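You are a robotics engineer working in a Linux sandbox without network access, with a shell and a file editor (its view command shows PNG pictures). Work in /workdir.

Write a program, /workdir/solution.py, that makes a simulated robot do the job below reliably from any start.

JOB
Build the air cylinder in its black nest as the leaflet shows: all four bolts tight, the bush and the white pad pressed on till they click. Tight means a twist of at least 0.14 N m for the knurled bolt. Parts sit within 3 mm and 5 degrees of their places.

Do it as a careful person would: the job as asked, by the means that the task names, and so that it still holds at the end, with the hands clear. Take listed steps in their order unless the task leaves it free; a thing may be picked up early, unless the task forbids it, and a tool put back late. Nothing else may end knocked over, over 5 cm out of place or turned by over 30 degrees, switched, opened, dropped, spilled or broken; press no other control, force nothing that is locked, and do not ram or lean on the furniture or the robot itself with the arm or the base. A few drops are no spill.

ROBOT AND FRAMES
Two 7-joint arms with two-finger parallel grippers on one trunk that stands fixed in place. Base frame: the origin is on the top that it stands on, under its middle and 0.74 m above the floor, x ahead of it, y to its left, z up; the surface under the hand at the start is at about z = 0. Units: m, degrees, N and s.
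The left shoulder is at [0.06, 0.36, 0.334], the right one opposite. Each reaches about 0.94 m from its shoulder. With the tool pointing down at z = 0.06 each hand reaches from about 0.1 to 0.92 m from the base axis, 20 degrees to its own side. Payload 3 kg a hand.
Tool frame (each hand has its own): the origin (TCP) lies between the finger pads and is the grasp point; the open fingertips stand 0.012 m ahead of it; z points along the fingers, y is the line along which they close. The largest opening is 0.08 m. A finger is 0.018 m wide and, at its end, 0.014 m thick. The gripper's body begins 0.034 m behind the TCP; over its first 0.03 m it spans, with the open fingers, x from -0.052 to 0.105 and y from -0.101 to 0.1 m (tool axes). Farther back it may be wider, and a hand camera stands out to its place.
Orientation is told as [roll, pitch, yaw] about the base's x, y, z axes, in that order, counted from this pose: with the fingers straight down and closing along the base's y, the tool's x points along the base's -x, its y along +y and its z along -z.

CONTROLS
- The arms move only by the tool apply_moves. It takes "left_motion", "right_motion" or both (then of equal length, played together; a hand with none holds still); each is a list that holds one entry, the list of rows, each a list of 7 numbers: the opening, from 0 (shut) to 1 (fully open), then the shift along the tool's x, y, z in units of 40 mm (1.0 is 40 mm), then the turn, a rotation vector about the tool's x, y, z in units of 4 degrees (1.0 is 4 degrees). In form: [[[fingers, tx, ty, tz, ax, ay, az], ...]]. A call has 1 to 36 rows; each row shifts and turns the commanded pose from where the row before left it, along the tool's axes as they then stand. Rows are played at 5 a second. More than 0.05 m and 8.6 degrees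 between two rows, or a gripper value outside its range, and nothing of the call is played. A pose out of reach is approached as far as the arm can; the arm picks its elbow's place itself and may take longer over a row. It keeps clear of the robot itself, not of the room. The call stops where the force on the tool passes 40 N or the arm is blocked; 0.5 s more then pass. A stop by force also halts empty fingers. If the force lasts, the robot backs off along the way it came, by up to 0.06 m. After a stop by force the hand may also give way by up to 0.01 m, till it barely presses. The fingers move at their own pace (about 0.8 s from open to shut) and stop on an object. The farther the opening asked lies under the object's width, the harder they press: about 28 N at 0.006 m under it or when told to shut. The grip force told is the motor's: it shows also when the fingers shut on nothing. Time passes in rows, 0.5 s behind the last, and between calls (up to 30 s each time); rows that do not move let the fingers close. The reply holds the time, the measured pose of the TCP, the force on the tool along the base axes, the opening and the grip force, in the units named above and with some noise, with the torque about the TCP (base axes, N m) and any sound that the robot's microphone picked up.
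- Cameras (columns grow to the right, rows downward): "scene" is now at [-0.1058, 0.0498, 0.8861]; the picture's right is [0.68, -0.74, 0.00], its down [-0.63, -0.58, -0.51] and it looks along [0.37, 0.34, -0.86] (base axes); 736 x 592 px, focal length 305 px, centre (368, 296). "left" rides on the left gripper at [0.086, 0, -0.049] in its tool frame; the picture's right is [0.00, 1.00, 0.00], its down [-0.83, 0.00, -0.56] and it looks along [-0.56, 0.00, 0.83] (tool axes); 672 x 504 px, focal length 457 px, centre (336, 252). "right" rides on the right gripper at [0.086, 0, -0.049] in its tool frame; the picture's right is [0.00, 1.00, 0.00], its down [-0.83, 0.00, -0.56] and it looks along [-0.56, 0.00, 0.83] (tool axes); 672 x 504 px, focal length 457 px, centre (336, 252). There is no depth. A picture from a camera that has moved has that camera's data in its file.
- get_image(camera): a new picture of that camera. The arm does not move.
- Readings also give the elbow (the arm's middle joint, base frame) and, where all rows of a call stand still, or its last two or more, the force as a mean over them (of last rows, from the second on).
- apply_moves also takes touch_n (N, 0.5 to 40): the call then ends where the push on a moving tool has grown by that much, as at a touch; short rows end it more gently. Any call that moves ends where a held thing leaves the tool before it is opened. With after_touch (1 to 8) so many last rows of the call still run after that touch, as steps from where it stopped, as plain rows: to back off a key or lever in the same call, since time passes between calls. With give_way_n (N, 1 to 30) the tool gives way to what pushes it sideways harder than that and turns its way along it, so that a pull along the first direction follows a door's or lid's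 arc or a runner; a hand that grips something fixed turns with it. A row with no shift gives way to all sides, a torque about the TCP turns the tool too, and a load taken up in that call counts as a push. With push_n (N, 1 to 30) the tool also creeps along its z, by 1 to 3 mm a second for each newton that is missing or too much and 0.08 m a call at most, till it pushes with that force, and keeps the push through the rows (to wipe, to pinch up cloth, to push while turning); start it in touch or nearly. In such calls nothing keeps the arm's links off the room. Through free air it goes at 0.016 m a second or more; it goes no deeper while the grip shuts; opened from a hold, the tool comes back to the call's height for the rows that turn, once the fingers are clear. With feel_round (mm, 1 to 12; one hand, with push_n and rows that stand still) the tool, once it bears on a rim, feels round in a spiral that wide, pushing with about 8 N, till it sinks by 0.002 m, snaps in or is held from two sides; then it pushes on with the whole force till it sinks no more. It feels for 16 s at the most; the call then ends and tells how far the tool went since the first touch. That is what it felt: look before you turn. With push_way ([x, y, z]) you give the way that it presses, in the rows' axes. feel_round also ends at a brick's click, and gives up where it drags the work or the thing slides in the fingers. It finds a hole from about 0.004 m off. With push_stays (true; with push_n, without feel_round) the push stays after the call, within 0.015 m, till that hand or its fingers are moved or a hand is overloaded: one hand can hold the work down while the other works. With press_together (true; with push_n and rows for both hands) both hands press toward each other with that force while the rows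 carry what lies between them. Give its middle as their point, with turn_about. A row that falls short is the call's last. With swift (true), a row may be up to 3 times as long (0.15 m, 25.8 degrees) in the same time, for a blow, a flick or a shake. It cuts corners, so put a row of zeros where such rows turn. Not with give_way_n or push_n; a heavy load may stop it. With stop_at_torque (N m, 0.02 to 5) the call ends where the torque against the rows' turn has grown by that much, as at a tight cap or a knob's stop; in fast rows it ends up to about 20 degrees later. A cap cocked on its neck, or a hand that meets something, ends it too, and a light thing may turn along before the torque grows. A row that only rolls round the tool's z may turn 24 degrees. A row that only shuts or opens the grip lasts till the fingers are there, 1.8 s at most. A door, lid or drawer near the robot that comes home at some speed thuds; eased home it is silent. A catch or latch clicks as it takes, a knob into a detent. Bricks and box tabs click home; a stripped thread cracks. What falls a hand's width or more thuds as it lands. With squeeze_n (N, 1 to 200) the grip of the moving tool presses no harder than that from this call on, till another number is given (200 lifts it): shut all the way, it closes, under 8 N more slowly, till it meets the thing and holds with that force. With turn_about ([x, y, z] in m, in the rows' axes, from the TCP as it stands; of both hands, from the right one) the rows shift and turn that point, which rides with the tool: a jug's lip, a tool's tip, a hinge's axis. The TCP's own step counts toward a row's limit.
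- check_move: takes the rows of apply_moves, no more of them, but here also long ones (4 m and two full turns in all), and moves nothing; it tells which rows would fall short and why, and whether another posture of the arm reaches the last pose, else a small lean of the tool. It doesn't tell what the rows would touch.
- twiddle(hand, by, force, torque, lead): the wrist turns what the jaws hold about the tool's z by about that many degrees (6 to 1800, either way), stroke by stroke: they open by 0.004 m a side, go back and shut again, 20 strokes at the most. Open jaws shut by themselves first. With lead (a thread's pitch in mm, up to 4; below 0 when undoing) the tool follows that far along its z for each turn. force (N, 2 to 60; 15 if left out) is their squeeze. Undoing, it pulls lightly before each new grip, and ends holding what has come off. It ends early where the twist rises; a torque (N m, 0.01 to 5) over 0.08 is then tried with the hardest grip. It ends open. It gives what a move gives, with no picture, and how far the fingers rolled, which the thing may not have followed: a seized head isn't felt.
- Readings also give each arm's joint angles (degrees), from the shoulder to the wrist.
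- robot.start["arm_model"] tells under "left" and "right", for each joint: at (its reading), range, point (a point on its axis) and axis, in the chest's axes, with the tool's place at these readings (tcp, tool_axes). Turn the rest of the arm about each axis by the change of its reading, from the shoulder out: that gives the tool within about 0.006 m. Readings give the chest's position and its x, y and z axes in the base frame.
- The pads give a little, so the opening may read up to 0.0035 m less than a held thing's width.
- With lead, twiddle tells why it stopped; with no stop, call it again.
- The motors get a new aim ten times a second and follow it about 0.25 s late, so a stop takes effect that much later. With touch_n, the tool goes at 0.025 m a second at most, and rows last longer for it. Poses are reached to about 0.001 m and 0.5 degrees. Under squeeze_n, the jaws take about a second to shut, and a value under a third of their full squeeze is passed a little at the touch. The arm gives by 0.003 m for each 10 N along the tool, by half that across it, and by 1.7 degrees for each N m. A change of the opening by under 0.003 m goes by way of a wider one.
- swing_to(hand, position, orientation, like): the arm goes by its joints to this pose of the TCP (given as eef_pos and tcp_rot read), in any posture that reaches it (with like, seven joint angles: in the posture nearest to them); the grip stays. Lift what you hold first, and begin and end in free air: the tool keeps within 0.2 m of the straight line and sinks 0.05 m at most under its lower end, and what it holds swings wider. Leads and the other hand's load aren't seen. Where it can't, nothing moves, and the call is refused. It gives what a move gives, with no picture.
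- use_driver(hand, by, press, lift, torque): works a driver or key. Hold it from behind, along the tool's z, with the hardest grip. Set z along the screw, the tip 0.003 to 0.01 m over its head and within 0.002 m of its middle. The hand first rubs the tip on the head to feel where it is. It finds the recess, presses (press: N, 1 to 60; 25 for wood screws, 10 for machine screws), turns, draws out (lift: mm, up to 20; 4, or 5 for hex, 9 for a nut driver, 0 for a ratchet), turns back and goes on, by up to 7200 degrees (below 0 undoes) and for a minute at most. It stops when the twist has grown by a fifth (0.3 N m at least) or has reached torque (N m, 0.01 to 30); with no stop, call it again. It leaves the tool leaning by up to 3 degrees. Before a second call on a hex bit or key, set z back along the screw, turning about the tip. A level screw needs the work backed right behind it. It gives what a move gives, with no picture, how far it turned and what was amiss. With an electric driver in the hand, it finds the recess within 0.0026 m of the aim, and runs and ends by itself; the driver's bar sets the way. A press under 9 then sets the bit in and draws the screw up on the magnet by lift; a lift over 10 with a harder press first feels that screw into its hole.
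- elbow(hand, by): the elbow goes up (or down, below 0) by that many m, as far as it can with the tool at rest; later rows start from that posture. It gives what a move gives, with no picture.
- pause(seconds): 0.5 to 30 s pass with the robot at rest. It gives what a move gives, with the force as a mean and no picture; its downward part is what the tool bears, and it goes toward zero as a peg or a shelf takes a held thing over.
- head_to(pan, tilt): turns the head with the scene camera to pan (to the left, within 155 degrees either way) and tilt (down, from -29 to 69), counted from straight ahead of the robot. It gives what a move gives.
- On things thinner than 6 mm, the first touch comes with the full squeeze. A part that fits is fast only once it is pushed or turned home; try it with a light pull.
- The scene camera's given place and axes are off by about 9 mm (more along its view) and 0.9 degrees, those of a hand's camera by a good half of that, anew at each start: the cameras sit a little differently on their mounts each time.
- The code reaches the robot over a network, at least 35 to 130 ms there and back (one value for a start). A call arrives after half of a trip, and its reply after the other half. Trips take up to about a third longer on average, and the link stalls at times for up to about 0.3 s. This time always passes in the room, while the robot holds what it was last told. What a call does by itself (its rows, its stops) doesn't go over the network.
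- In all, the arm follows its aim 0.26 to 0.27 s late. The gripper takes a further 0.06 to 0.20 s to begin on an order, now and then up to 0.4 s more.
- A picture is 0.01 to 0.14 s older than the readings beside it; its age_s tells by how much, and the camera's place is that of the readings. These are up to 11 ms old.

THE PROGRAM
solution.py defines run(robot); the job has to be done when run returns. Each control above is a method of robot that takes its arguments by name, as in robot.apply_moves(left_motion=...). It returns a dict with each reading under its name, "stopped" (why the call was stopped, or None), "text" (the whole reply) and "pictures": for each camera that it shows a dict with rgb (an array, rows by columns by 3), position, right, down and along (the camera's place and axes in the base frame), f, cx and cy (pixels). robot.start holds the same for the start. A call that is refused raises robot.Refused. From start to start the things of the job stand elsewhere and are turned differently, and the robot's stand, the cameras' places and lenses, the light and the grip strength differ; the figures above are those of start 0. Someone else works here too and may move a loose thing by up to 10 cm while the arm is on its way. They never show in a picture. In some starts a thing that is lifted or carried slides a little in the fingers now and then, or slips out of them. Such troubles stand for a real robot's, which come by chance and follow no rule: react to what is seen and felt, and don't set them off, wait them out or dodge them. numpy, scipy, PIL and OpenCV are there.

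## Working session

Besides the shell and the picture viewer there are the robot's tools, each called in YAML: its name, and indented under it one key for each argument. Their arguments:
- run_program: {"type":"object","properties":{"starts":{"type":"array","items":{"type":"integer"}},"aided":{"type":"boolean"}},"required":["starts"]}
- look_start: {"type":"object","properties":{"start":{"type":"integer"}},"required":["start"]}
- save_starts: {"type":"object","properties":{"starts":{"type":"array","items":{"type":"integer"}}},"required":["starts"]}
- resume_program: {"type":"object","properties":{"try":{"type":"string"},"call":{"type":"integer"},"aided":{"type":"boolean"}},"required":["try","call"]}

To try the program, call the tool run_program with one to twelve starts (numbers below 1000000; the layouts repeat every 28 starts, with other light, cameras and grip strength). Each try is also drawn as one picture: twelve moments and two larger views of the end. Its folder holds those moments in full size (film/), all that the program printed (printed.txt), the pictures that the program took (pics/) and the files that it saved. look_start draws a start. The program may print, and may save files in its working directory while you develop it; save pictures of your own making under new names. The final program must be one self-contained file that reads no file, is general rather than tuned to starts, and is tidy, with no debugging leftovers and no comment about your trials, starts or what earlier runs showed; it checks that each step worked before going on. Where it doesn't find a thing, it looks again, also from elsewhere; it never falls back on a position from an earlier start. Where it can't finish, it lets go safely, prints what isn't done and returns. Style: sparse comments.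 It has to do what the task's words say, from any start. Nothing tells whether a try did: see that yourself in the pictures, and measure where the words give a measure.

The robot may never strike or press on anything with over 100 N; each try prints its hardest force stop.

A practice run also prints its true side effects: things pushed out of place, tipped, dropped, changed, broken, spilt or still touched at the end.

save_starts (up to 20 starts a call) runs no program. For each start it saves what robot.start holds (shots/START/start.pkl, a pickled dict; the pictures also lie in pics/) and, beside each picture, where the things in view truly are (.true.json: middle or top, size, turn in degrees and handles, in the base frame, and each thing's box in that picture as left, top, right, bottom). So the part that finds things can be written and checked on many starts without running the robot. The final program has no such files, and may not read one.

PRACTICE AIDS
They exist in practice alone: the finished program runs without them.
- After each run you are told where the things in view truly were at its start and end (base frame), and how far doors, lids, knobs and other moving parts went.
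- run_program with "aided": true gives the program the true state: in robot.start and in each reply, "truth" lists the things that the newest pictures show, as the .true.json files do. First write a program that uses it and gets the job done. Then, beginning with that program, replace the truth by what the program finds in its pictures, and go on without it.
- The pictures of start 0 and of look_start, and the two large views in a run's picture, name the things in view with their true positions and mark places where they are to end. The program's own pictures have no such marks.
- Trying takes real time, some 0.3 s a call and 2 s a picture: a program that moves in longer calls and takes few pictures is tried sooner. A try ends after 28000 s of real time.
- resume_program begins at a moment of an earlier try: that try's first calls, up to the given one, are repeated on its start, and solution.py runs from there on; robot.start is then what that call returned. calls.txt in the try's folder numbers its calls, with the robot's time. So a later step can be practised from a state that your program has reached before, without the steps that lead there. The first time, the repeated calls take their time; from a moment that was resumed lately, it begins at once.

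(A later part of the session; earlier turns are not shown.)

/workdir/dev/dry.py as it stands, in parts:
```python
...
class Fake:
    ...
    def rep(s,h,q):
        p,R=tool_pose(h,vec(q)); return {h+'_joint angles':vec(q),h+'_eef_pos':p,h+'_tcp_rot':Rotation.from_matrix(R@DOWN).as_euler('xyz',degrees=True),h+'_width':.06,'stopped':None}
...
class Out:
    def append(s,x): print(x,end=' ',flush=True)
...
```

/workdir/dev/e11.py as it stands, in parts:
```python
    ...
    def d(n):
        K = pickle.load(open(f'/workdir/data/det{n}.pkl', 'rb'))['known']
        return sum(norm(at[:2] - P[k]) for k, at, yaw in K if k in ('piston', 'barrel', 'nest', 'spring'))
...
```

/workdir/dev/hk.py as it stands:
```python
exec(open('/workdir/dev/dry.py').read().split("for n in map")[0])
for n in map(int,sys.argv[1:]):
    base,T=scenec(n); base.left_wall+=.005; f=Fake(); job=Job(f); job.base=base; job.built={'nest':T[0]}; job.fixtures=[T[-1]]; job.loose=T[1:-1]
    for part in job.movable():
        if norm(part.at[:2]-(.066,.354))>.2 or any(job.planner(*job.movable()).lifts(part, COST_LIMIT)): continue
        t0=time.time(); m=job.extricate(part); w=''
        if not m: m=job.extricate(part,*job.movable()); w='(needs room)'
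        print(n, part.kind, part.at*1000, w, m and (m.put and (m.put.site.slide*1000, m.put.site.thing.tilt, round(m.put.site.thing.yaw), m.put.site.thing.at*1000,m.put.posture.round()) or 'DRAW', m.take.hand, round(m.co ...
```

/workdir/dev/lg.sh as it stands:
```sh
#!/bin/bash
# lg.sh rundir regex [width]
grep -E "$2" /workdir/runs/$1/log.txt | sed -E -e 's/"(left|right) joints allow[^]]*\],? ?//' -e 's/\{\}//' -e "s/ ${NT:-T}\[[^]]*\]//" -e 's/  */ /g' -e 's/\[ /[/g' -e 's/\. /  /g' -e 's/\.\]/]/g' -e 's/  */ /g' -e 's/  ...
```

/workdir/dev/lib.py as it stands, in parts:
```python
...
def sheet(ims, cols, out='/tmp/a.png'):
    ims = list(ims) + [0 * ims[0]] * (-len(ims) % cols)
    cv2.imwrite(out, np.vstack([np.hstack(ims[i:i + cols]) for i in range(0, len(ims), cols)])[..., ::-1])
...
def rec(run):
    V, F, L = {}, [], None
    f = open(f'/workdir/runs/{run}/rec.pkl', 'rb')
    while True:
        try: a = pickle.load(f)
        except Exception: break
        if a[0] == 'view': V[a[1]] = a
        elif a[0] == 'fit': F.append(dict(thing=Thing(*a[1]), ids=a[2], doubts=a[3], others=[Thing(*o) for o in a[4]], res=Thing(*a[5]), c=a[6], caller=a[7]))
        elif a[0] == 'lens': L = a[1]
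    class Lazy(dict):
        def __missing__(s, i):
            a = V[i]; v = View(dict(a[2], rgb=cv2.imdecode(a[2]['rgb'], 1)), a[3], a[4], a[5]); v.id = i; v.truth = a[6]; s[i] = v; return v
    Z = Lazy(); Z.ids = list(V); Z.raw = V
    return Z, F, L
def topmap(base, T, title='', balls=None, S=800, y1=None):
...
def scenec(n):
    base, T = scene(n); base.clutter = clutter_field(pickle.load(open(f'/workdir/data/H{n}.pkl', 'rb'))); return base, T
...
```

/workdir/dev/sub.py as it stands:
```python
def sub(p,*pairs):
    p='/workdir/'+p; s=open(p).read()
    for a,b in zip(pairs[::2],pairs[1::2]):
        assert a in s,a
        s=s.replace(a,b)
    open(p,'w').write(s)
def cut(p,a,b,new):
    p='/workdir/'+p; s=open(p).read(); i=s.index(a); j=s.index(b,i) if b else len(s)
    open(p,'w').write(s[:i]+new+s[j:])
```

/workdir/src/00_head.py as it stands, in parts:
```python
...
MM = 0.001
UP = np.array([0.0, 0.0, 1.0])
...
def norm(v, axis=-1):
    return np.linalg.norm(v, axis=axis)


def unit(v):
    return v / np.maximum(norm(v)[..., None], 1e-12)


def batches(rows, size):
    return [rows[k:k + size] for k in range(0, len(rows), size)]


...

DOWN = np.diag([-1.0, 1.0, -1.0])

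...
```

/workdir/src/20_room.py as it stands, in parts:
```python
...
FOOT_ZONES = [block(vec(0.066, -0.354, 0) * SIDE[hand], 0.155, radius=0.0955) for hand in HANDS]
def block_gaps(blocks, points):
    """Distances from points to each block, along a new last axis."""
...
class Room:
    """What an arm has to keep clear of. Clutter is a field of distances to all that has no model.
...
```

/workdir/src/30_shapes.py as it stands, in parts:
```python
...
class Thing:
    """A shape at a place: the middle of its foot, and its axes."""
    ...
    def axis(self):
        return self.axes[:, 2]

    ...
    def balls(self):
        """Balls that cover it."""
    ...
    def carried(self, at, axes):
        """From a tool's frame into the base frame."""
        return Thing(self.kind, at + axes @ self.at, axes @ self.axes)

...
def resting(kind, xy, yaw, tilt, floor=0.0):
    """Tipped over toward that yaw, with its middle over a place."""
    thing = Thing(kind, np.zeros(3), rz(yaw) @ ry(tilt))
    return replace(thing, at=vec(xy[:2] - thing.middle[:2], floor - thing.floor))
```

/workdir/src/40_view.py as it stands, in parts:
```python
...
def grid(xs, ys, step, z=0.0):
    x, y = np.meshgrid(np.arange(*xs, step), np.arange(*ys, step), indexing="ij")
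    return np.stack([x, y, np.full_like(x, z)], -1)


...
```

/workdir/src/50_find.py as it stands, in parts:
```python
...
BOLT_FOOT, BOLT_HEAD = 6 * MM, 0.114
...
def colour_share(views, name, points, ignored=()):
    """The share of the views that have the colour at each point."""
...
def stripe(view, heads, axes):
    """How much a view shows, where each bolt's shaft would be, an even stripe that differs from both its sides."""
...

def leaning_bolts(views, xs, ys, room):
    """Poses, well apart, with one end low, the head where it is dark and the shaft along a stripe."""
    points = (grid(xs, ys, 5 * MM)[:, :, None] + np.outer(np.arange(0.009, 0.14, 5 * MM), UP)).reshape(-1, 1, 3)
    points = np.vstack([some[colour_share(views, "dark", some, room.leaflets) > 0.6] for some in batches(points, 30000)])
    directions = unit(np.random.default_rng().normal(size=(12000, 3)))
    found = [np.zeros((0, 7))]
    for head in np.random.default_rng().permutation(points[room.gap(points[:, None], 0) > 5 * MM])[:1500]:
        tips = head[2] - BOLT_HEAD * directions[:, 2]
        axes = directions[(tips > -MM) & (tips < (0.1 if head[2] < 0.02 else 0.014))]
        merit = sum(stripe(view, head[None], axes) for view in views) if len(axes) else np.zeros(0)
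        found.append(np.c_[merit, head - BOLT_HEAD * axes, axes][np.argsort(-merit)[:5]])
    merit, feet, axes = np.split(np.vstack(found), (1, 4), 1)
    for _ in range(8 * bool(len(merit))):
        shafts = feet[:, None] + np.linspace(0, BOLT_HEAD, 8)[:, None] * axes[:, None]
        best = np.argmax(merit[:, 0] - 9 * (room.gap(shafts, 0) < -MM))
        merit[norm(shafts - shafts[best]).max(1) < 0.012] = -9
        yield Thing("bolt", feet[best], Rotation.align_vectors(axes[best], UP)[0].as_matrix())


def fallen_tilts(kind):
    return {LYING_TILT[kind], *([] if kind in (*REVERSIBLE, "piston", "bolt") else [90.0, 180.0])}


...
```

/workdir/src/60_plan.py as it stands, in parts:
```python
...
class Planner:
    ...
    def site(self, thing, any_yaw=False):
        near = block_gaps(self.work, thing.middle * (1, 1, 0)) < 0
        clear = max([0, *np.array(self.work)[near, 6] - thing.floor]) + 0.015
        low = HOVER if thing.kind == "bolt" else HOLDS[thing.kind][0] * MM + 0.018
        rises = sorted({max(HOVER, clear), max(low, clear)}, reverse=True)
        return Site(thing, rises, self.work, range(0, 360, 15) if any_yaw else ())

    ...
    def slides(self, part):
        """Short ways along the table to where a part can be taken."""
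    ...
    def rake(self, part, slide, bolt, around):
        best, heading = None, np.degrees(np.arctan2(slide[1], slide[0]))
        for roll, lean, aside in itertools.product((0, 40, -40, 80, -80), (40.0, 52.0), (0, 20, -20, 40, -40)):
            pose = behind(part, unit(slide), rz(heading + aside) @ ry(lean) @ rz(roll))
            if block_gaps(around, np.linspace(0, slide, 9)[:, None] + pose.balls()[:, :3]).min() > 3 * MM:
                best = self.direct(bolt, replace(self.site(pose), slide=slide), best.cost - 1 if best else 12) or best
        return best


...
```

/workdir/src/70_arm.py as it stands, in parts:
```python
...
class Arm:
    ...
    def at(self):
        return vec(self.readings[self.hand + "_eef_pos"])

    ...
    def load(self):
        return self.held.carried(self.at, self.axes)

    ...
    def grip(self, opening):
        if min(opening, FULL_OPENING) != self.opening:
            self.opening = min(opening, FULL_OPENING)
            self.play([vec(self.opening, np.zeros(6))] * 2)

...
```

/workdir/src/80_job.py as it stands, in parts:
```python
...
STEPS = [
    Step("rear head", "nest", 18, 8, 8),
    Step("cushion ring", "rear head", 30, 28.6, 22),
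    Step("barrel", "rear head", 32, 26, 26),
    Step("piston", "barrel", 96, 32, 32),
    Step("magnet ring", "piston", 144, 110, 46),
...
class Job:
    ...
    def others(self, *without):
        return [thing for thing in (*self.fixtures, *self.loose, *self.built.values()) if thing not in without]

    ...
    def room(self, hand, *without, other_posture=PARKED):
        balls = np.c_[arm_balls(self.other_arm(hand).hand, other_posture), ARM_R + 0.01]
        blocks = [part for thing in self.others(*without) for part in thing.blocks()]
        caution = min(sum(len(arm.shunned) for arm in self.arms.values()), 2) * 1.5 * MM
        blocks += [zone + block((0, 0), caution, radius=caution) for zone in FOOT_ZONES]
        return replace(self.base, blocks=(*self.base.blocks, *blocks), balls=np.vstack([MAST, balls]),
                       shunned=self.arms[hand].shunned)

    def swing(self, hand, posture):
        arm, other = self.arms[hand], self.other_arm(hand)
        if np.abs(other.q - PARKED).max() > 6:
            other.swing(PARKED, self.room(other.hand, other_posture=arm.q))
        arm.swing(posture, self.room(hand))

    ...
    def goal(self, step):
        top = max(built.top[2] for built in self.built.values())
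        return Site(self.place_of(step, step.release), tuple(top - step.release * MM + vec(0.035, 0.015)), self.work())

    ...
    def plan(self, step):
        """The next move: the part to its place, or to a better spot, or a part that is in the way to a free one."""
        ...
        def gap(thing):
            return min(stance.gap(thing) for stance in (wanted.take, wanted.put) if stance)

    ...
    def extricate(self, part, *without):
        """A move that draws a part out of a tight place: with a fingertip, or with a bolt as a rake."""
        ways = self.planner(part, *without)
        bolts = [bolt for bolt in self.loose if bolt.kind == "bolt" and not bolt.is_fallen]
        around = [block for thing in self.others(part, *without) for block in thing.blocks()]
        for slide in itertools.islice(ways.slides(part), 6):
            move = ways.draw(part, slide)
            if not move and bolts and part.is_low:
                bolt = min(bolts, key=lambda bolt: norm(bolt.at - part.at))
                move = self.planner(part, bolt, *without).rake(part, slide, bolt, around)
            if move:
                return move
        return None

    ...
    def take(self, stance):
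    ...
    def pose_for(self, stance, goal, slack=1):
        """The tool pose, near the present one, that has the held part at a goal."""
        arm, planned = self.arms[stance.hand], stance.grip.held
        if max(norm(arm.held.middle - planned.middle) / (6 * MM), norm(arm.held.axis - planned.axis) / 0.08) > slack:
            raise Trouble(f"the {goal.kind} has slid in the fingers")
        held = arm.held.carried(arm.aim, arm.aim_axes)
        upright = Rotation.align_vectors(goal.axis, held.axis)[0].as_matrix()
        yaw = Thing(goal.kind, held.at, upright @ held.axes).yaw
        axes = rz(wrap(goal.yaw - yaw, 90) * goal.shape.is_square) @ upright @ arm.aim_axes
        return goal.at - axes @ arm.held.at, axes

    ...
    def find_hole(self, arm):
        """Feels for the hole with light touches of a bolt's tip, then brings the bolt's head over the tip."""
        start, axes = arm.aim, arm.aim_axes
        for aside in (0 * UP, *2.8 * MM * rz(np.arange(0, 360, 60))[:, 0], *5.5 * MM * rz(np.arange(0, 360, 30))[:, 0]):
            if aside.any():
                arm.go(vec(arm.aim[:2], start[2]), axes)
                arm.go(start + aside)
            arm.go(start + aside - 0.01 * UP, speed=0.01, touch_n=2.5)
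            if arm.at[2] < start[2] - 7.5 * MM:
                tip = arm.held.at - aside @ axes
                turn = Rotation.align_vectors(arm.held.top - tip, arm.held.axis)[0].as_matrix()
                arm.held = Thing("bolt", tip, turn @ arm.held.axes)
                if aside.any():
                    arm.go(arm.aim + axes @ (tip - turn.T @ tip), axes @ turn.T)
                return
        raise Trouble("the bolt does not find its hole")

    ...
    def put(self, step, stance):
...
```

View /tmp/a.png

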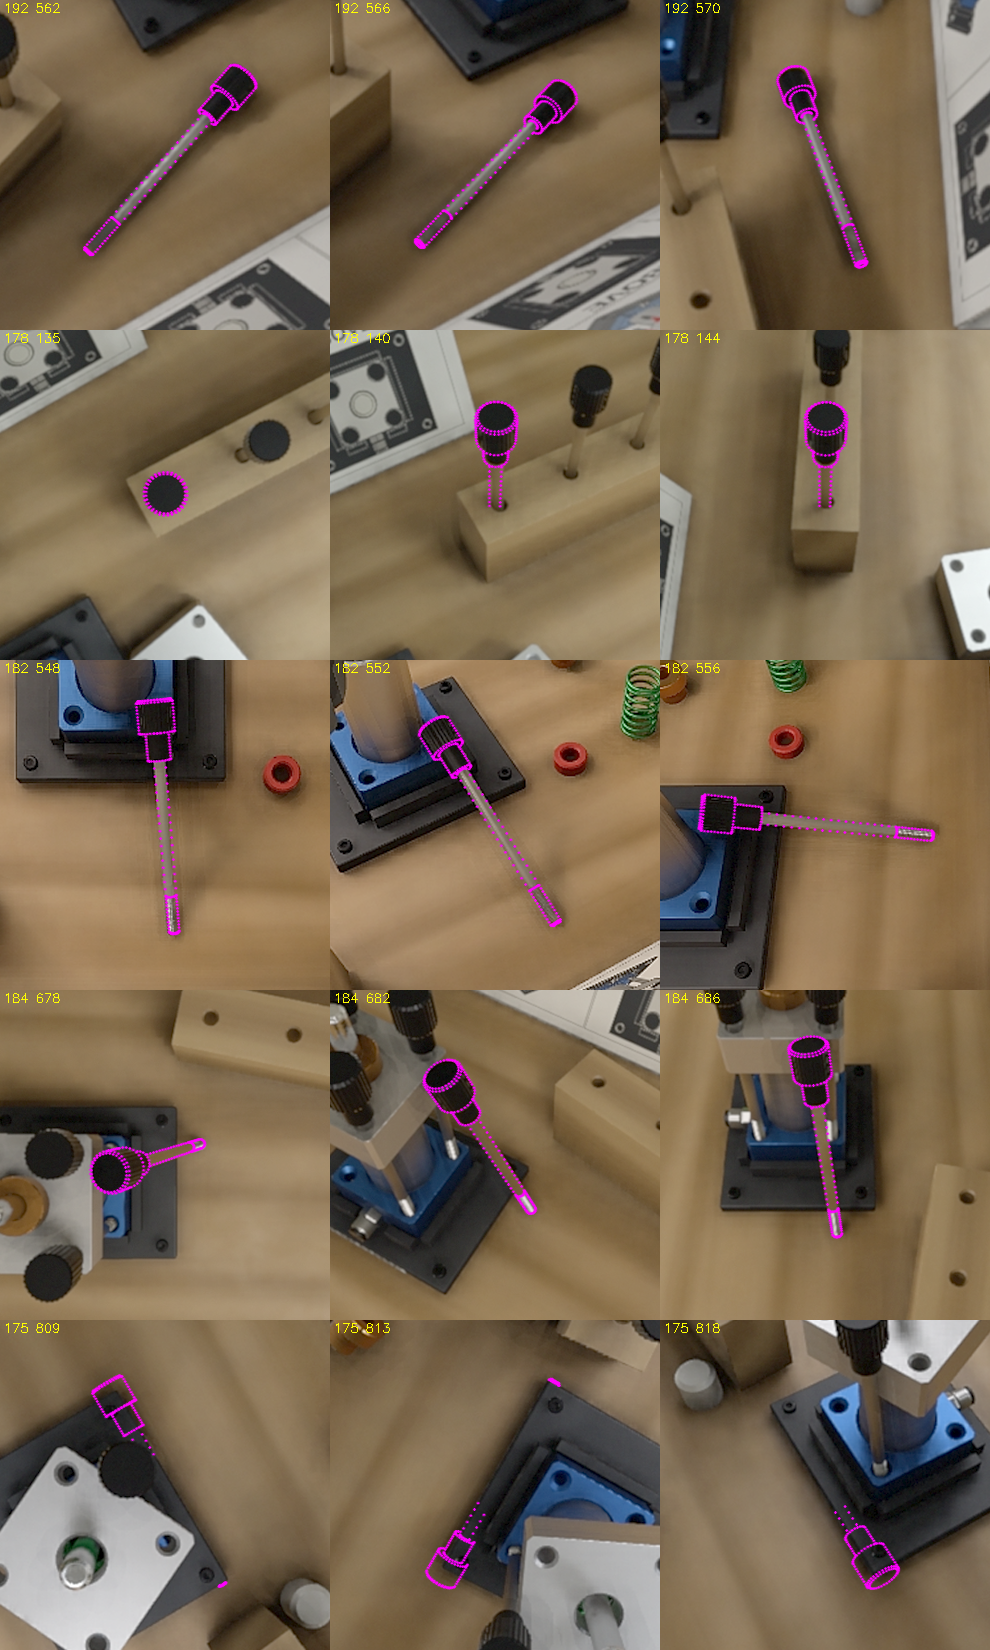

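```bash
cd /workdir && cat > /tmp/e.py <<'E'
exec(open('/workdir/dev/sub.py').read())
cut('src/50_find.py','def leaning_bolts','def fallen_tilts','''def leaning_bolts(views, xs, ys, room):
    """Poses, well apart, with one end low, the head where it is dark and the shaft along a stripe."""
    random, found = np.random.default_rng(), []
    points = (grid(xs, ys, 5 * MM)[:, :, None] + np.outer(np.arange(0.009, 0.12, 5 * MM), UP)).reshape(-1, 1, 3)
    heads = [some[colour_share(views, "dark", some, room.leaflets) > 0.6] for some in batches(points, 30000)]
    heads = (head for head in random.permutation(np.vstack(heads)) if room.gap(head[None], 0) > 5 * MM)
    directions = unit(random.normal(size=(12000, 3)))
    for head in itertools.islice(heads, 1500):
        tips = head[2] - BOLT_HEAD * directions[:, 2]
        axes = directions[(tips > -MM) & (tips < (0.1 if head[2] < 0.02 else 0.014))]
        merit = sum(stripe(view, head[None], axes) for view in views)
        found += [(merit[k], np.linspace(head - BOLT_HEAD * axes[k], head, 8)) for k in np.argsort(-merit)[:5]]
    kept = []
    for _, shaft in sorted(found, key=lambda pair: -pair[0]):
        if len(kept) < 8 and all(norm(shaft - other).max() > 0.012 for other in kept) and room.gap(shaft, 0) > -MM:
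            kept.append(shaft)
    return [Thing("bolt", shaft[0], turn_onto(UP, shaft[-1] - shaft[0])) for shaft in kept]


''')
sub('src/00_head.py','''DOWN = np''','''def turn_onto(start, goal):
    return Rotation.align_vectors(goal, start)[0].as_matrix()


DOWN = np''')
sub('src/80_job.py','Rotation.align_vectors(goal.axis, held.axis)[0].as_matrix()','turn_onto(held.axis, goal.axis)',
'Rotation.align_vectors(arm.held.top - tip, arm.held.axis)[0].as_matrix()','turn_onto(arm.held.axis, arm.held.top - tip)')
E
python /tmp/e.py; OMP_NUM_THREADS=1 python dev/srch2.py 027_start{182,184} | sed 's/.*027_/027_/'; cat dev/dry2.py
```

```text
027_start182 [464.54 292.64   0.  ] (array([405.77, 289.75,  22.61]), np.float64(67.118), np.float64(-175.11217962260966)) 0.38 [(array([407., 289.,  24.]), 69, 30.0)] peak MB 79 rss 384 21
027_start184 [357.29 189.23   0.  ] (array([348.42, 209.9 ,  58.4 ]), np.float64(18.078), np.float64(106.93364824729463)) 0.42 [(array([349., 210.,  58.]), 18, 72.0)] peak MB 79 rss 384 20
# planner statistics for fallen parts at random places
exec(open('/workdir/dev/dry.py').read().split('class Out')[0])
TILTS={'rear head':(90,180),'front head':(90,180),'bush':(71,71,180),'pad':(90,180),'piston':(96,),'bolt':(86.8,)}
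for seed in range(int(sys.argv[1]),int(sys.argv[2])):
    rng=np.random.default_rng(seed); n=rng.integers(28); k=seed%14 if len(sys.argv)<4 else int(sys.argv[3]); step=STEPS[k]
    base,T=scenec(n); base.left_wall+=.005; f=Fake(); job=Job(f); job.base=base; job.built={'nest':T[0]}; job.fixtures=[T[-1]]; job.loose=T[1:-1]
    for s in STEPS[:k+1]:
        src=[t for t in job.loose if t.kind==s.kind][0]; job.loose.remove(src)
        if s is not step: job.built[s.name]=job.place_of(s,s.seat)
    room=replace(job.room('left'),balls=MAST); room.blocks=(*room.blocks[:-2],*ARM_FEET)
    ok=lambda t: room.gap(t.balls()[:,:3],0)>0 and t.middle[0]>.03
    while True:
        yaw=rng.uniform(0,360); p=resting(step.kind,src.at+(T[0].at-src.at)*rng.uniform(0,.5)+rng.normal(0,.04,3),yaw,rng.choice(TILTS.get(step.kind,(90,))))
        if ok(p): break
    if p.tilt==90 and not p.shape.is_square or step.kind=='bolt':
        for _ in range(int(rng.exponential(30))):
            q=p.shifted(2*MM*rz(yaw)[:,1])
            if ok(q): p=q
    job.loose.append(p); t0=time.time(); print(seed,'L',n,step.kind,(p.middle[:2]*1000).round(),'yaw %.0f tilt %.0f gap %.0f wall %.0f:'%(yaw,p.tilt,room.gap(p.balls()[:,:3],0)*1000,base.left_wall*1000),end=' ')
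    for _ in range(5):
        part=[t for t in job.loose if t.kind==step.kind][-1]
        if step.kind=='bolt': job.fixtures+=[t for t in job.loose if t.kind=='bolt' and t is not part]; job.loose=[t for t in job.loose if t not in job.fixtures]
        st=replace(step,release=112) if step.kind=='bush' and part.is_fallen else step
        try: m=job.plan(st)
        except Trouble: print('NONE',end=' '); break
        if not m.put: print('DRAW',end=' '); m.take.site.thing.at+=m.take.site.slide; continue
        if any(m.put.site.slide): print('HOOK',end=' '); break
        lean=lambda s: round(np.degrees(np.arcsin(s.axes[2,0])))
        final=m.put.site.thing.at[2]==st.release*MM; sp=m.put.grip.held.carried(m.put.at,m.put.axes)
        print(f"[{m.take.site.thing.kind[:4]} {m.take.hand[0]}{'E'*int(abs(m.take.grip.held.axis[1])>.7)}{'A'*(m.take.grip is not m.put.grip)} {lean(m.take)}>{lean(m.put)} t{sp.tilt:.0f} c{m.take.cost:.0f}/{m.put.cost:.0f}]",end=' ')
        arm=job.arms[m.take.hand]
        try: job.swing(arm.hand,m.take.posture)
        except Trouble: print('NOPATH1',end=' '); arm.readings.update(f.rep(arm.hand,m.take.posture))
        job.loose.remove(m.take.site.thing); arm.held=m.put.grip.held
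        try: job.swing(arm.hand,m.put.posture)
        except Trouble: print('NOPATH2',end=' '); arm.readings.update(f.rep(arm.hand,m.put.posture))
        arm.held=None
        if final: print('OK',end=' '); break
        job.loose.append(resting(sp.kind,sp.middle,sp.yaw,0 if sp.tilt<40 else TILTS.get(sp.kind,(90,))[0] if sp.tilt<130 else 180))
    print('cpu %.0f'%(time.time()-t0),flush=True)
```

```bash
cd /workdir && for d in runs/02[3-7]_*; do r=$(basename $d); [ -f $d/log.txt ] && grep -E "has left the fingers|SEARCHED|TEST DROP" $d/log.txt | grep -A1 -E "has left|TEST DROP" | grep -v '^--' | awk -v r=$r '/has left/{w="REAL " $4; next} /TEST DROP/{w="test " $3; next} {print r, w, $0}' | sed -E 's/>> SEARCHED ([a-z ]*)\[.* from /\1 from /; s/  */ /g; s/_start/ /'; done | cut -c1-150 | sort -k3,3 -k5,5 | awk '{$1="";print}'
```

```text
 178 REAL take >> SEARCHED None None from [191.4 216. 85. ] TRUE [ 97. 186. 29.] z[0.0, 0.058] yaw 114.0 tilt 90 [88, 91, 97]
 182 REAL put >> SEARCHED None None from [317.9 94. 112.3] TRUE [311. 48. 12.] z[0.0, 0.024] yaw -36.0 tilt 0 [172, 176, 180]
 192 REAL put >> SEARCHED None None from [273.1 352.8 74. ] TRUE [263. 398. 19.] z[-0.006, 0.044] yaw -108.0 tilt 21 [100, 105, 109]
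 171 REAL take bolt from [396.7 201.9 137.8] TRUE [397. 202. 67.] z[0.006, 0.128] yaw 70.0 tilt 1 [463, 466, 470]
 176 REAL take bolt from [400.1 122.2 126.6] TRUE [400. 119. 67.] z[0.006, 0.128] yaw 108.0 tilt 2 [132, 136, 140]
 171 REAL set_down bush from [573.5 581.5 10.6] TRUE [ 85. 228. 11.] z[0.0, 0.021] yaw -25.0 tilt 0 [518, 524, 528, 532, 536, 540, 544, 549, 553, 5
 177 REAL take cushion ring from [233.5 226.5 75.1] TRUE [234. 229. 5.] z[0.0, 0.01] yaw 38.0 tilt 0 [118, 122, 126]
 176 REAL put magnet ring from [317.2 392.5 72.9] TRUE [295. 364. 5.] z[0.0, 0.009] yaw 159.0 tilt 0 [458, 461, 466]
 176 REAL take magnet ring from [294.2 364.6 73.8] TRUE [296. 361. 5.] z[0.0, 0.009] yaw 157.0 tilt 0 [501, 506, 510]
 177 REAL take piston from [428.4 217.7 128.7] TRUE [427. 218. 56.] z[0.0, 0.112] yaw -33.0 tilt 0 [390, 395, 399]
 177 REAL take piston from [428.4 218.3 119. ] TRUE [428. 219. 56.] z[0.0, 0.112] yaw -33.0 tilt 0 [363, 368, 372]
 182 REAL set_down piston from [435.5 384.8 126.9] TRUE [435. 386. 56.] z[0.0, 0.112] yaw -76.0 tilt 0 [148, 151, 155]
 182 REAL take rear head from [421.1 526.5 67.8] TRUE [416. 521. 12.] z[0.0, 0.024] yaw -49.0 tilt 0 [122, 125]
 187 REAL take rear head from [219.4 406.5 82.3] TRUE [241. 414. 12.] z[0.0, 0.024] yaw 151.0 tilt 0 [106, 110, 114]
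 171 test mid >> SEARCHED None None from [261.7 441.5 186.3] TRUE [261. 442. 56.] z[0.0, 0.112] yaw -54.0 tilt 0 [235, 240, 244]
 181 test tilted >> SEARCHED None None from [400.3 405.5 90.8] TRUE [370. 354. 12.] z[0.0, 0.025] yaw 157.0 tilt 179 [103, 107, 113]
 184 test work >> SEARCHED None None from [328.8 243. 81.6] TRUE [330. 243. 37.] z[0.032, 0.042] yaw 162.0 tilt 0 [154, 159, 163]
 187 test work >> SEARCHED None None from [277.6 244.6 208.5] TRUE [261. 163. 10.] z[-0.003, 0.024] yaw -9.0 tilt 90 [324, 328, 332]
 177 test tilted barrel from [210. 195.1 93.6] TRUE [169. 231. 19.] z[-0.004, 0.042] yaw 38.0 tilt 90 [251, 255, 261]
 181 test work bolt from [306.9 222.3 251.5] TRUE [276. 167. 10.] z[-0.002, 0.022] yaw 150.0 tilt 91 [936, 940, 944]
 175 test work bush from [336.4 452.1 200. ] TRUE [471. 433. 11.] z[-0.006, 0.027] yaw -144.0 tilt 71 [429, 434, 450, 454, 458, 462]
 184 test work cushion ring from [328.4 243.1 82.4] TRUE [328. 243. 37.] z[0.032, 0.042] yaw 173.0 tilt 0 [154, 158, 163]
 177 test level front head from [330.6 414.6 165.7] TRUE [331. 419. 11.] z[0.0, 0.022] yaw 0.0 tilt 0 [558, 563, 567]
 187 test mid front head from [337.8 164.4 166.1] None [583, 586, 590]
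 171 test work pad from [329. 343.6 201.2] TRUE [328. 63. 11.] z[0.0, 0.021] yaw -149.0 tilt 0 [1022, 1026, 1030, 1034, 1038, 1042, 1046, 1051, 105
 171 test mid piston from [261.2 442.2 186. ] TRUE [261. 442. 56.] z[0.0, 0.112] yaw -46.0 tilt 0 [249, 254, 258]
 180 test level piston from [159.6 144.6 211. ] TRUE [160. 145. 56.] z[0.0, 0.112] yaw 122.0 tilt 0 [398, 402, 407]
 181 test tilted rear head from [160.3 45.9 81.3] TRUE [197. 108. 12.] z[0.0, 0.024] yaw -30.0 tilt 180 [103, 108, 112]
 187 test work spring from [280.1 244.1 208.7] TRUE [276. 164. 20.] z[0.0, 0.04] yaw -52.0 tilt 180 [401, 405, 409, 414, 419, 423]
 180 test work wiper ring from [325.8 230.9 195.8] TRUE [327. 217. 13.] z[0.008, 0.017] yaw -175.0 tilt 0 [792, 796, 800]
```

```bash
cd /workdir && dev/lg.sh 027_start182 "." 170 | awk '/>> rake/{n++} n==1' | grep -v -E "pause|swing|fit_held" | head -32; dev/lg.sh 027_start180 ">> rake|SEARCHED|FAILED" 170 | head -8
```

```text
>> rake stance bolt left rise 70 [235.9 360 78.5] [42.7 41.7 78.8] q[-2 -4 -10 160 10 80 43] cost 1.0 held [-5.7 0 59.4]
fit locate [407] magnet ring [173.5 336.6 0] yaw -0.0 moved [0.4 -0.3 0] c 0.49 TRUE [173 336 5] z[0.0, 0.009] yaw 93.0 tilt 0
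 408 593s apply l o0 d[0.8 -0.2 0.8] -> [238 359.2 149.1] [45.9 43.3 81.7] F[6.4 -1.3 -0.3] w17.3 
 err [2.7 0.1 0.6] [0.1 -0.9 0.7] foot [151 325.8 74.7]
 409 594s apply l touch_n: 3.0 o0 d[-48.8 -37.7 35.1] -> [237.9 359.2 149.3] [45.7 43.6 81.8] F[4.9 -1.1 -1.3] w17.5 TOUCH 
 err [2.6 0.1 71.7] [-0.2 -1 0.9] foot [151.2 325 74.9]
 410 595s apply l touch_n: 5.0 o0 d[-8.7 -8.9 -21.7] -> [257.8 368.6 148.6] [47.3 43.7 81.9] F[-0.6 0.2 -0.3] w17.2 
 err [-3.5 0.7 -0.7] [-0.2 0.2 -0.1] foot [169 336 75.9]
 411 596s apply l o0 d[11.8 9.1 -8.5] -> [257.5 368.3 165.8] [47.1 43.6 81.8] F[-0.7 -0.5 -0.8] w17.2 
 err [-3.8 0.4 -0.7] [-0.1 0 -0] foot [168.9 335.8 92.9]
fit is_gone [413] magnet ring [193.1 345.6 0] yaw -0.0 moved [-1 1.4 0] c 0.09 TRUE [173 336 5] z[0.0, 0.009] yaw 93.0 tilt 0
fit locate [413] magnet ring [184.4 338.1 0] yaw -0.0 moved [-9.7 -6.1 0] c 0.16 TRUE [173 336 5] z[0.0, 0.009] yaw 93.0 tilt 0
>> set_down stance bolt left rise 70 [451.1 169.3 124.9] [1.4 11.2 -67.5] q[15 -3 13 143 -10 48 -32] cost 0.4 held [-10.7 -1.2 56.9]
 423 607s apply l o0 d[-0.2 0 -0] -> [450.9 169.1 194.8] [1.3 11.1 -67.2] F[0.7 0.6 -0.2] w17.2 
 err [-0.3 0.1 -0.1] [-0.2 -0.2 0.3] foot [451.1 169.5 76.2]
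 424 608s apply l touch_n: 4.0 o0 d[-3.4 -0.4 16.9] -> [450.4 169.2 178.2] [1.3 11.1 -67.2] F[-0.1 1.2 -0.2] w17.2 
 err [-0.8 0.2 0.6] [-0.2 -0.2 0.3] foot [450.6 169.6 59.6]
>> find_hole 
 425 610s apply l touch_n: 2.5 o0 d[-2 -0.2 9.8] -> [449.8 169.5 168.2] [1.1 11.3 -67.8] F[0 -1.1 0.4] w17.2 
 err [-1.4 0.5 0.6] [-0.1 0.1 -0.3] foot [449.4 170.1 49.6]
 426 612s apply l touch_n: 4.0 o0 d[-6.9 -0.7 34.3] -> [449 169.5 132.7] [1.2 11.5 -67.7] F[-0.3 -0.5 -0.9] w17.2 
 err [-2.2 0.5 0.1] [0.1 0.1 -0.2] foot [448.7 170.6 14.1]
 427 614s apply l touch_n: 3.0 o0 d[-2.8 -0.3 13.7] -> [450.7 169.6 125] [1.1 11.5 -67.7] F[0 -0.2 0.9] w17.2 TOUCH 
 err [-0.5 0.6 6.4] [0.1 0.2 -0.2] foot [450.2 170.6 6.4]
 428 615s apply l o25 d[0 0 0] -> [450.7 169.6 125] [1.1 11.5 -67.7] F[0.4 0 0.5] w24.9 
 429 616s apply l o25 d[13.7 1.5 -68.5] -> [450.9 168.8 195.1] [1.1 11.4 -67.7] F[0.2 -1 0.1] w24.9 
 err [0.2 -0.8 0.2] [0 0.1 -0.2]
 430 618s apply l o80 d[0 0 0] -> [451.1 168.8 195.1] [1.2 11.4 -67.7] F[-0.3 0.3 -0.5] w79.5 
fit locate [432] bolt [448 169.6 6] yaw -67.5 lean [-0 -0] moved [-3 -0.2 0] c 0.37 TRUE [450 169 67] z[0.006, 0.128] yaw 75.0 tilt 2
>> recover magnet ring [194.1 344.2 0] yaw -0.0 magnet ring
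>> search magnet ring [194.1 344.2 0] yaw -0.0 magnet ring
>> SEARCHED magnet ring [173.3 336.5 0] yaw -0.0 tilt 0 middle [173.3 336.5 4.6] from [194.1 344.2 4.6] TRUE [173 336 5] z[0.0, 0.009] yaw 93.0 tilt 0 [437, 442, 445]
>> rake stance bolt right rise 70 [230.4 382.6 98.5] [25.1 13.4 58.9] q[74 57 -7 55 34 78 4] cost 1.1 held [17.3 0 58.2]
>> SEARCHED cushion ring [168.4 375.8 0] yaw -0.0 tilt 0 middle [168.4 375.8 4.9] from [179.5 394.9 4.9] TRUE [169 376 5] z[0.0, 0.01] yaw 73.0 tilt 0 [188, 193, 197]
>> rake stance bolt right rise 70 [230.5 382.3 98.5] [25.1 13.4 58.9] q[81 58 -20 55 44 81 1] cost 1.4 held [17.3 0 58.2]
>> SEARCHED cushion ring [168.5 375.6 0] yaw -0.0 tilt 0 middle [168.5 375.6 4.9] from [179.6 394.8 4.9] TRUE [169 376 5] z[0.0, 0.01] yaw 73.0 tilt 0 [255, 259, 273]
>> rake stance bolt right rise 70 [230.5 382 98.5] [25.1 13.4 58.9] q[63 57 14 57 16 75 10] cost 1.1 held [17.3 0 58.2]
STEP FAILED cushion ring the cushion ring cannot be brought to its place
>> SEARCHED piston [159.5 145 0] yaw -0.0 tilt 0 middle [159.5 145 56] from [159.6 144.6 211] TRUE [160 145 56] z[0.0, 0.112] yaw 122.0 tilt 0 [398, 402, 407]
>> SEARCHED wiper ring [326.2 217 8.5] yaw -65.7 tilt 0 middle [326.2 217 13] from [325.8 230.9 195.8] TRUE [327 217 13] z[0.008, 0.017] yaw -175.0 tilt 0 [792, 796, 800]
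```

```bash
cd /workdir && cat > /tmp/e.py <<'E'
exec(open('/workdir/dev/sub.py').read())
sub('src/60_plan.py','''            if block_gaps(around, np.linspace(0, slide, 9)[:, None] + pose.balls()[:, :3]).min() > 3 * MM:
''','''            swept = np.linspace(0, slide, 9)[:, None] + pose.balls()[:, :3]
            if block_gaps(around, swept).min() > 3 * MM and block_gaps(FOOT_ZONES, swept).min() > 0:
''')
sub('src/80_job.py','itertools.islice(ways.slides(part), 6)','itertools.islice(ways.slides(part), 16)')
E
python /tmp/e.py; (OMP_NUM_THREADS=1 python dev/hk.py 8 10 11 12 > /tmp/o1 & OMP_NUM_THREADS=1 python dev/hk.py 13 14 16 > /tmp/o2; wait; cat /tmp/o1 /tmp/o2); python - <<'E'
exec(open('/workdir/dev/lib.py').read())
ims=[]
for n in (8,10,11,12,13,14,16):
    b,T=scenec(n); ims.append(topmap(b,T,n,balls=[(.066,.354,0,.0955)],y1=.72)[100:,:500])
sheet(ims,4)
E
```

```text
8 cushion ring [141.02 498.43   0.  ]  ((array([ 93.97, -34.2 ,   0.  ]), np.float64(40.0), -7, array([118.94, 506.47,   4.5 ]), array([69., 62.,  8., 54., 48., 62., 46.])), 'right', np.float64(2.8)) 15
10 cushion ring [124.93 470.73   0.  ]  ((array([ 76.6 , -64.28,   0.  ]), np.float64(40.0), -7, array([106.54, 486.16,   4.5 ]), array([66., 63.,  9., 55., 56., 71., 40.])), 'right', np.float64(3.5)) 36
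11 cushion ring [166.59 398.99   0.  ]  ((array([ 50. , -86.6,   0. ]), np.float64(40.0), 13, array([155.59, 418.04,   4.5 ]), array([67., 54.,  3., 65., 41., 68., 31.])), 'right', np.float64(0.8)) 31
12 cushion ring [167.91 376.11   0.  ]  ((array([ 50. , -86.6,   0. ]), np.float64(40.0), 13, array([156.91, 395.17,   4.5 ]), array([67., 49.,  3., 73., 42., 66., 28.])), 'right', np.float64(0.8)) 23
13 magnet ring [141.11 436.89   0.  ] (needs room) ((array([60., -0.,  0.]), np.float64(40.0), 117, array([118.11, 436.89,   4.5 ]), array([-97., -87.,  88., 166.,  49., 100.,  28.])), 'left', np.float64(5.3)) 21
14 magnet ring [173.9 336.    0. ]  ((array([50. , 86.6,  0. ]), np.float64(40.0), 20, array([162.4 , 316.08,   4.5 ]), array([60., 59., 20., 54.,  5., 87., 52.])), 'right', np.float64(1.8)) 18
16 magnet ring [104.06 484.34   0.  ] (needs room) ((array([100.,  -0.,   0.]), np.float64(52.0), 27, array([ 75.56, 484.34,   4.5 ]), array([-35.,  -2.,   7., 161., -17.,  81.,  28.])), 'left', np.float64(2.3)) 24
```

View /tmp/a.png

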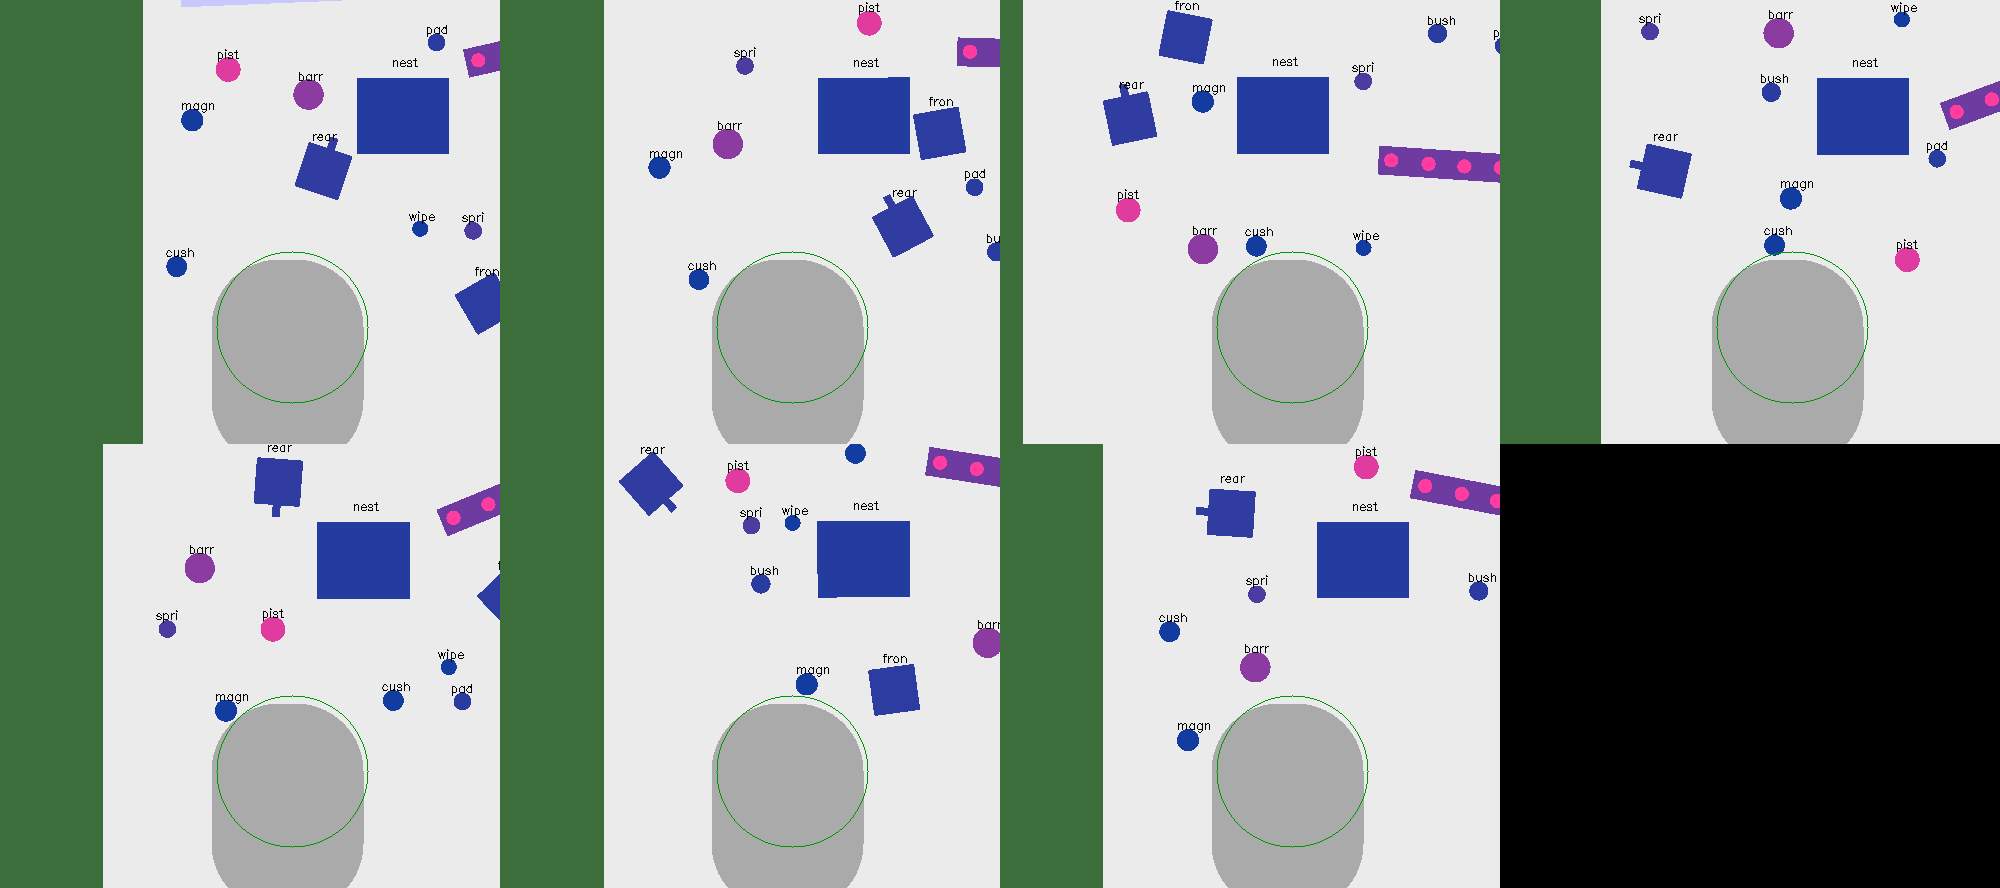

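```bash
cd /workdir && cat > dev/chain.py <<'E'
exec(open('/workdir/dev/dry.py').read().split('class Out')[0])
TILTS={'rear head':(90,180),'front head':(90,180),'bush':(71,71,180),'pad':(90,180),'piston':(96,),'bolt':(86.8,)}
def job_of(d):
    f=Fake(); job=Job(f); b=d['base']; job.base=Room(b[0],b[1],tuple(Thing(*l) for l in b[2]),clutter=np.float32(b[3])); job.built={k:Thing(*t) for k,t in d['built'].items()}
    for k,l in d['lists'].items(): setattr(job,k,[Thing(*t) for t in l])
    job.lost=[]; return job
def searches(run):
    f=open(f'/workdir/runs/{run}/rec.pkl','rb'); S=[]
    while True:
        try: a=pickle.load(f)
        except Exception: return S
        if a[0]=='search': S.append(a)
def chain(job,step,part):
    t0=time.time(); f=job.arms['left'].robot
    for _ in range(5):
        if step.kind=='bolt': job.fixtures+=[t for t in job.loose if t.kind=='bolt' and t is not part]; job.loose=[t for t in job.loose if t not in job.fixtures]
        st=replace(step,release=112) if step.kind=='bush' and part.is_fallen else step
        try: m=job.plan(st)
        except Trouble: print('NONE',end=' '); break
        if not m.put: print('DRAW',(m.take.site.slide[:2]*1000).round(),end=' '); m.take.site.thing.at+=m.take.site.slide; m.take.site.thing.at[2]-=m.take.site.thing.floor; continue
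        if any(m.put.site.slide): print('RAKE',(m.put.site.slide[:2]*1000).round(),end=' '); part.at+=m.put.site.slide; continue
        lean=lambda s: round(np.degrees(np.arcsin(s.axes[2,0])))
        final=m.put.site.thing.at[2]==st.release*MM; sp=m.put.grip.held.carried(m.put.at,m.put.axes)
        print(f"[{m.take.site.thing.kind[:4]} {m.take.hand[0]}{'E'*int(abs(m.take.grip.held.axis[1])>.7)}{'A'*(m.take.grip is not m.put.grip)} {lean(m.take)}>{lean(m.put)} t{sp.tilt:.0f} c{m.take.cost:.0f}/{m.put.cost:.0f}]",end=' ')
        arm=job.arms[m.take.hand]
        try: job.swing(arm.hand,m.take.posture)
        except Trouble: print('NOPATH1',end=' '); arm.readings.update(f.rep(arm.hand,m.take.posture))
        job.loose.remove(m.take.site.thing); arm.held=m.put.grip.held
        try: job.swing(arm.hand,m.put.posture)
        except Trouble: print('NOPATH2',end=' '); arm.readings.update(f.rep(arm.hand,m.put.posture))
        arm.held=None
        if final: print('OK',end=' '); break
        job.loose.append(resting(sp.kind,sp.middle,sp.yaw,0 if sp.tilt<40 else TILTS.get(sp.kind,(90,))[0] if sp.tilt<130 else 180))
        if m.take.site.thing is part: part=job.loose[-1]
    print('cpu %.0f'%(time.time()-t0),flush=True)
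def case(run,k=-1):
    a=searches(run)[k]; job=job_of(a[7]); p=Thing(*a[4]); job.loose.append(p); return job,next(s for s in STEPS if s.name==a[6]),p
E
cat > /tmp/t.py <<'E'
exec(open('/workdir/dev/chain.py').read())
ims=[]
for run,kind in (('027_start180','wiper ring'),('027_start187','front head'),('027_start175','bush'),('027_start171','bolt')):
    k=[i for i,a in enumerate(searches(run)) if a[1][0]==kind]; k=k[0] if kind!='bolt' else k[-1]
    job,step,p=case(run,k); print(run,p.kind,p.middle*1000,p.tilt,p.yaw,end=' '); ims.append(topmap(job.base,job.others(),run)); chain(job,step,p)
sheet(ims,2)
E
OMP_NUM_THREADS=1 python /tmp/t.py
```

```text
027_start180 wiper ring [326.24 216.98  12.96] 0.0 -65.66951015124422 NONE cpu 300
027_start187 front head [374.31 146.37  11.  ] 180.0 5.456136012380915 RAKE [ 50. -87.] DRAW [  5. -30.] [fron l -24>57 t99 c2/1] [fron l 0>56 t34 c6/1] [fron l 42>42 t0 c4/2] OK cpu 49
027_start175 bush [471.01 433.55  10.63] 71.0 -114.51332376531478 DRAW [-50.  87.] [bush l 0>-71 t0 c1/0] OK cpu 26
027_start171 bolt [431.47 628.53   6.26] 86.8 169.0731289707281 DRAW [-94. -34.] [bolt lA -18>69 t0 c7/1] OK cpu 31
```

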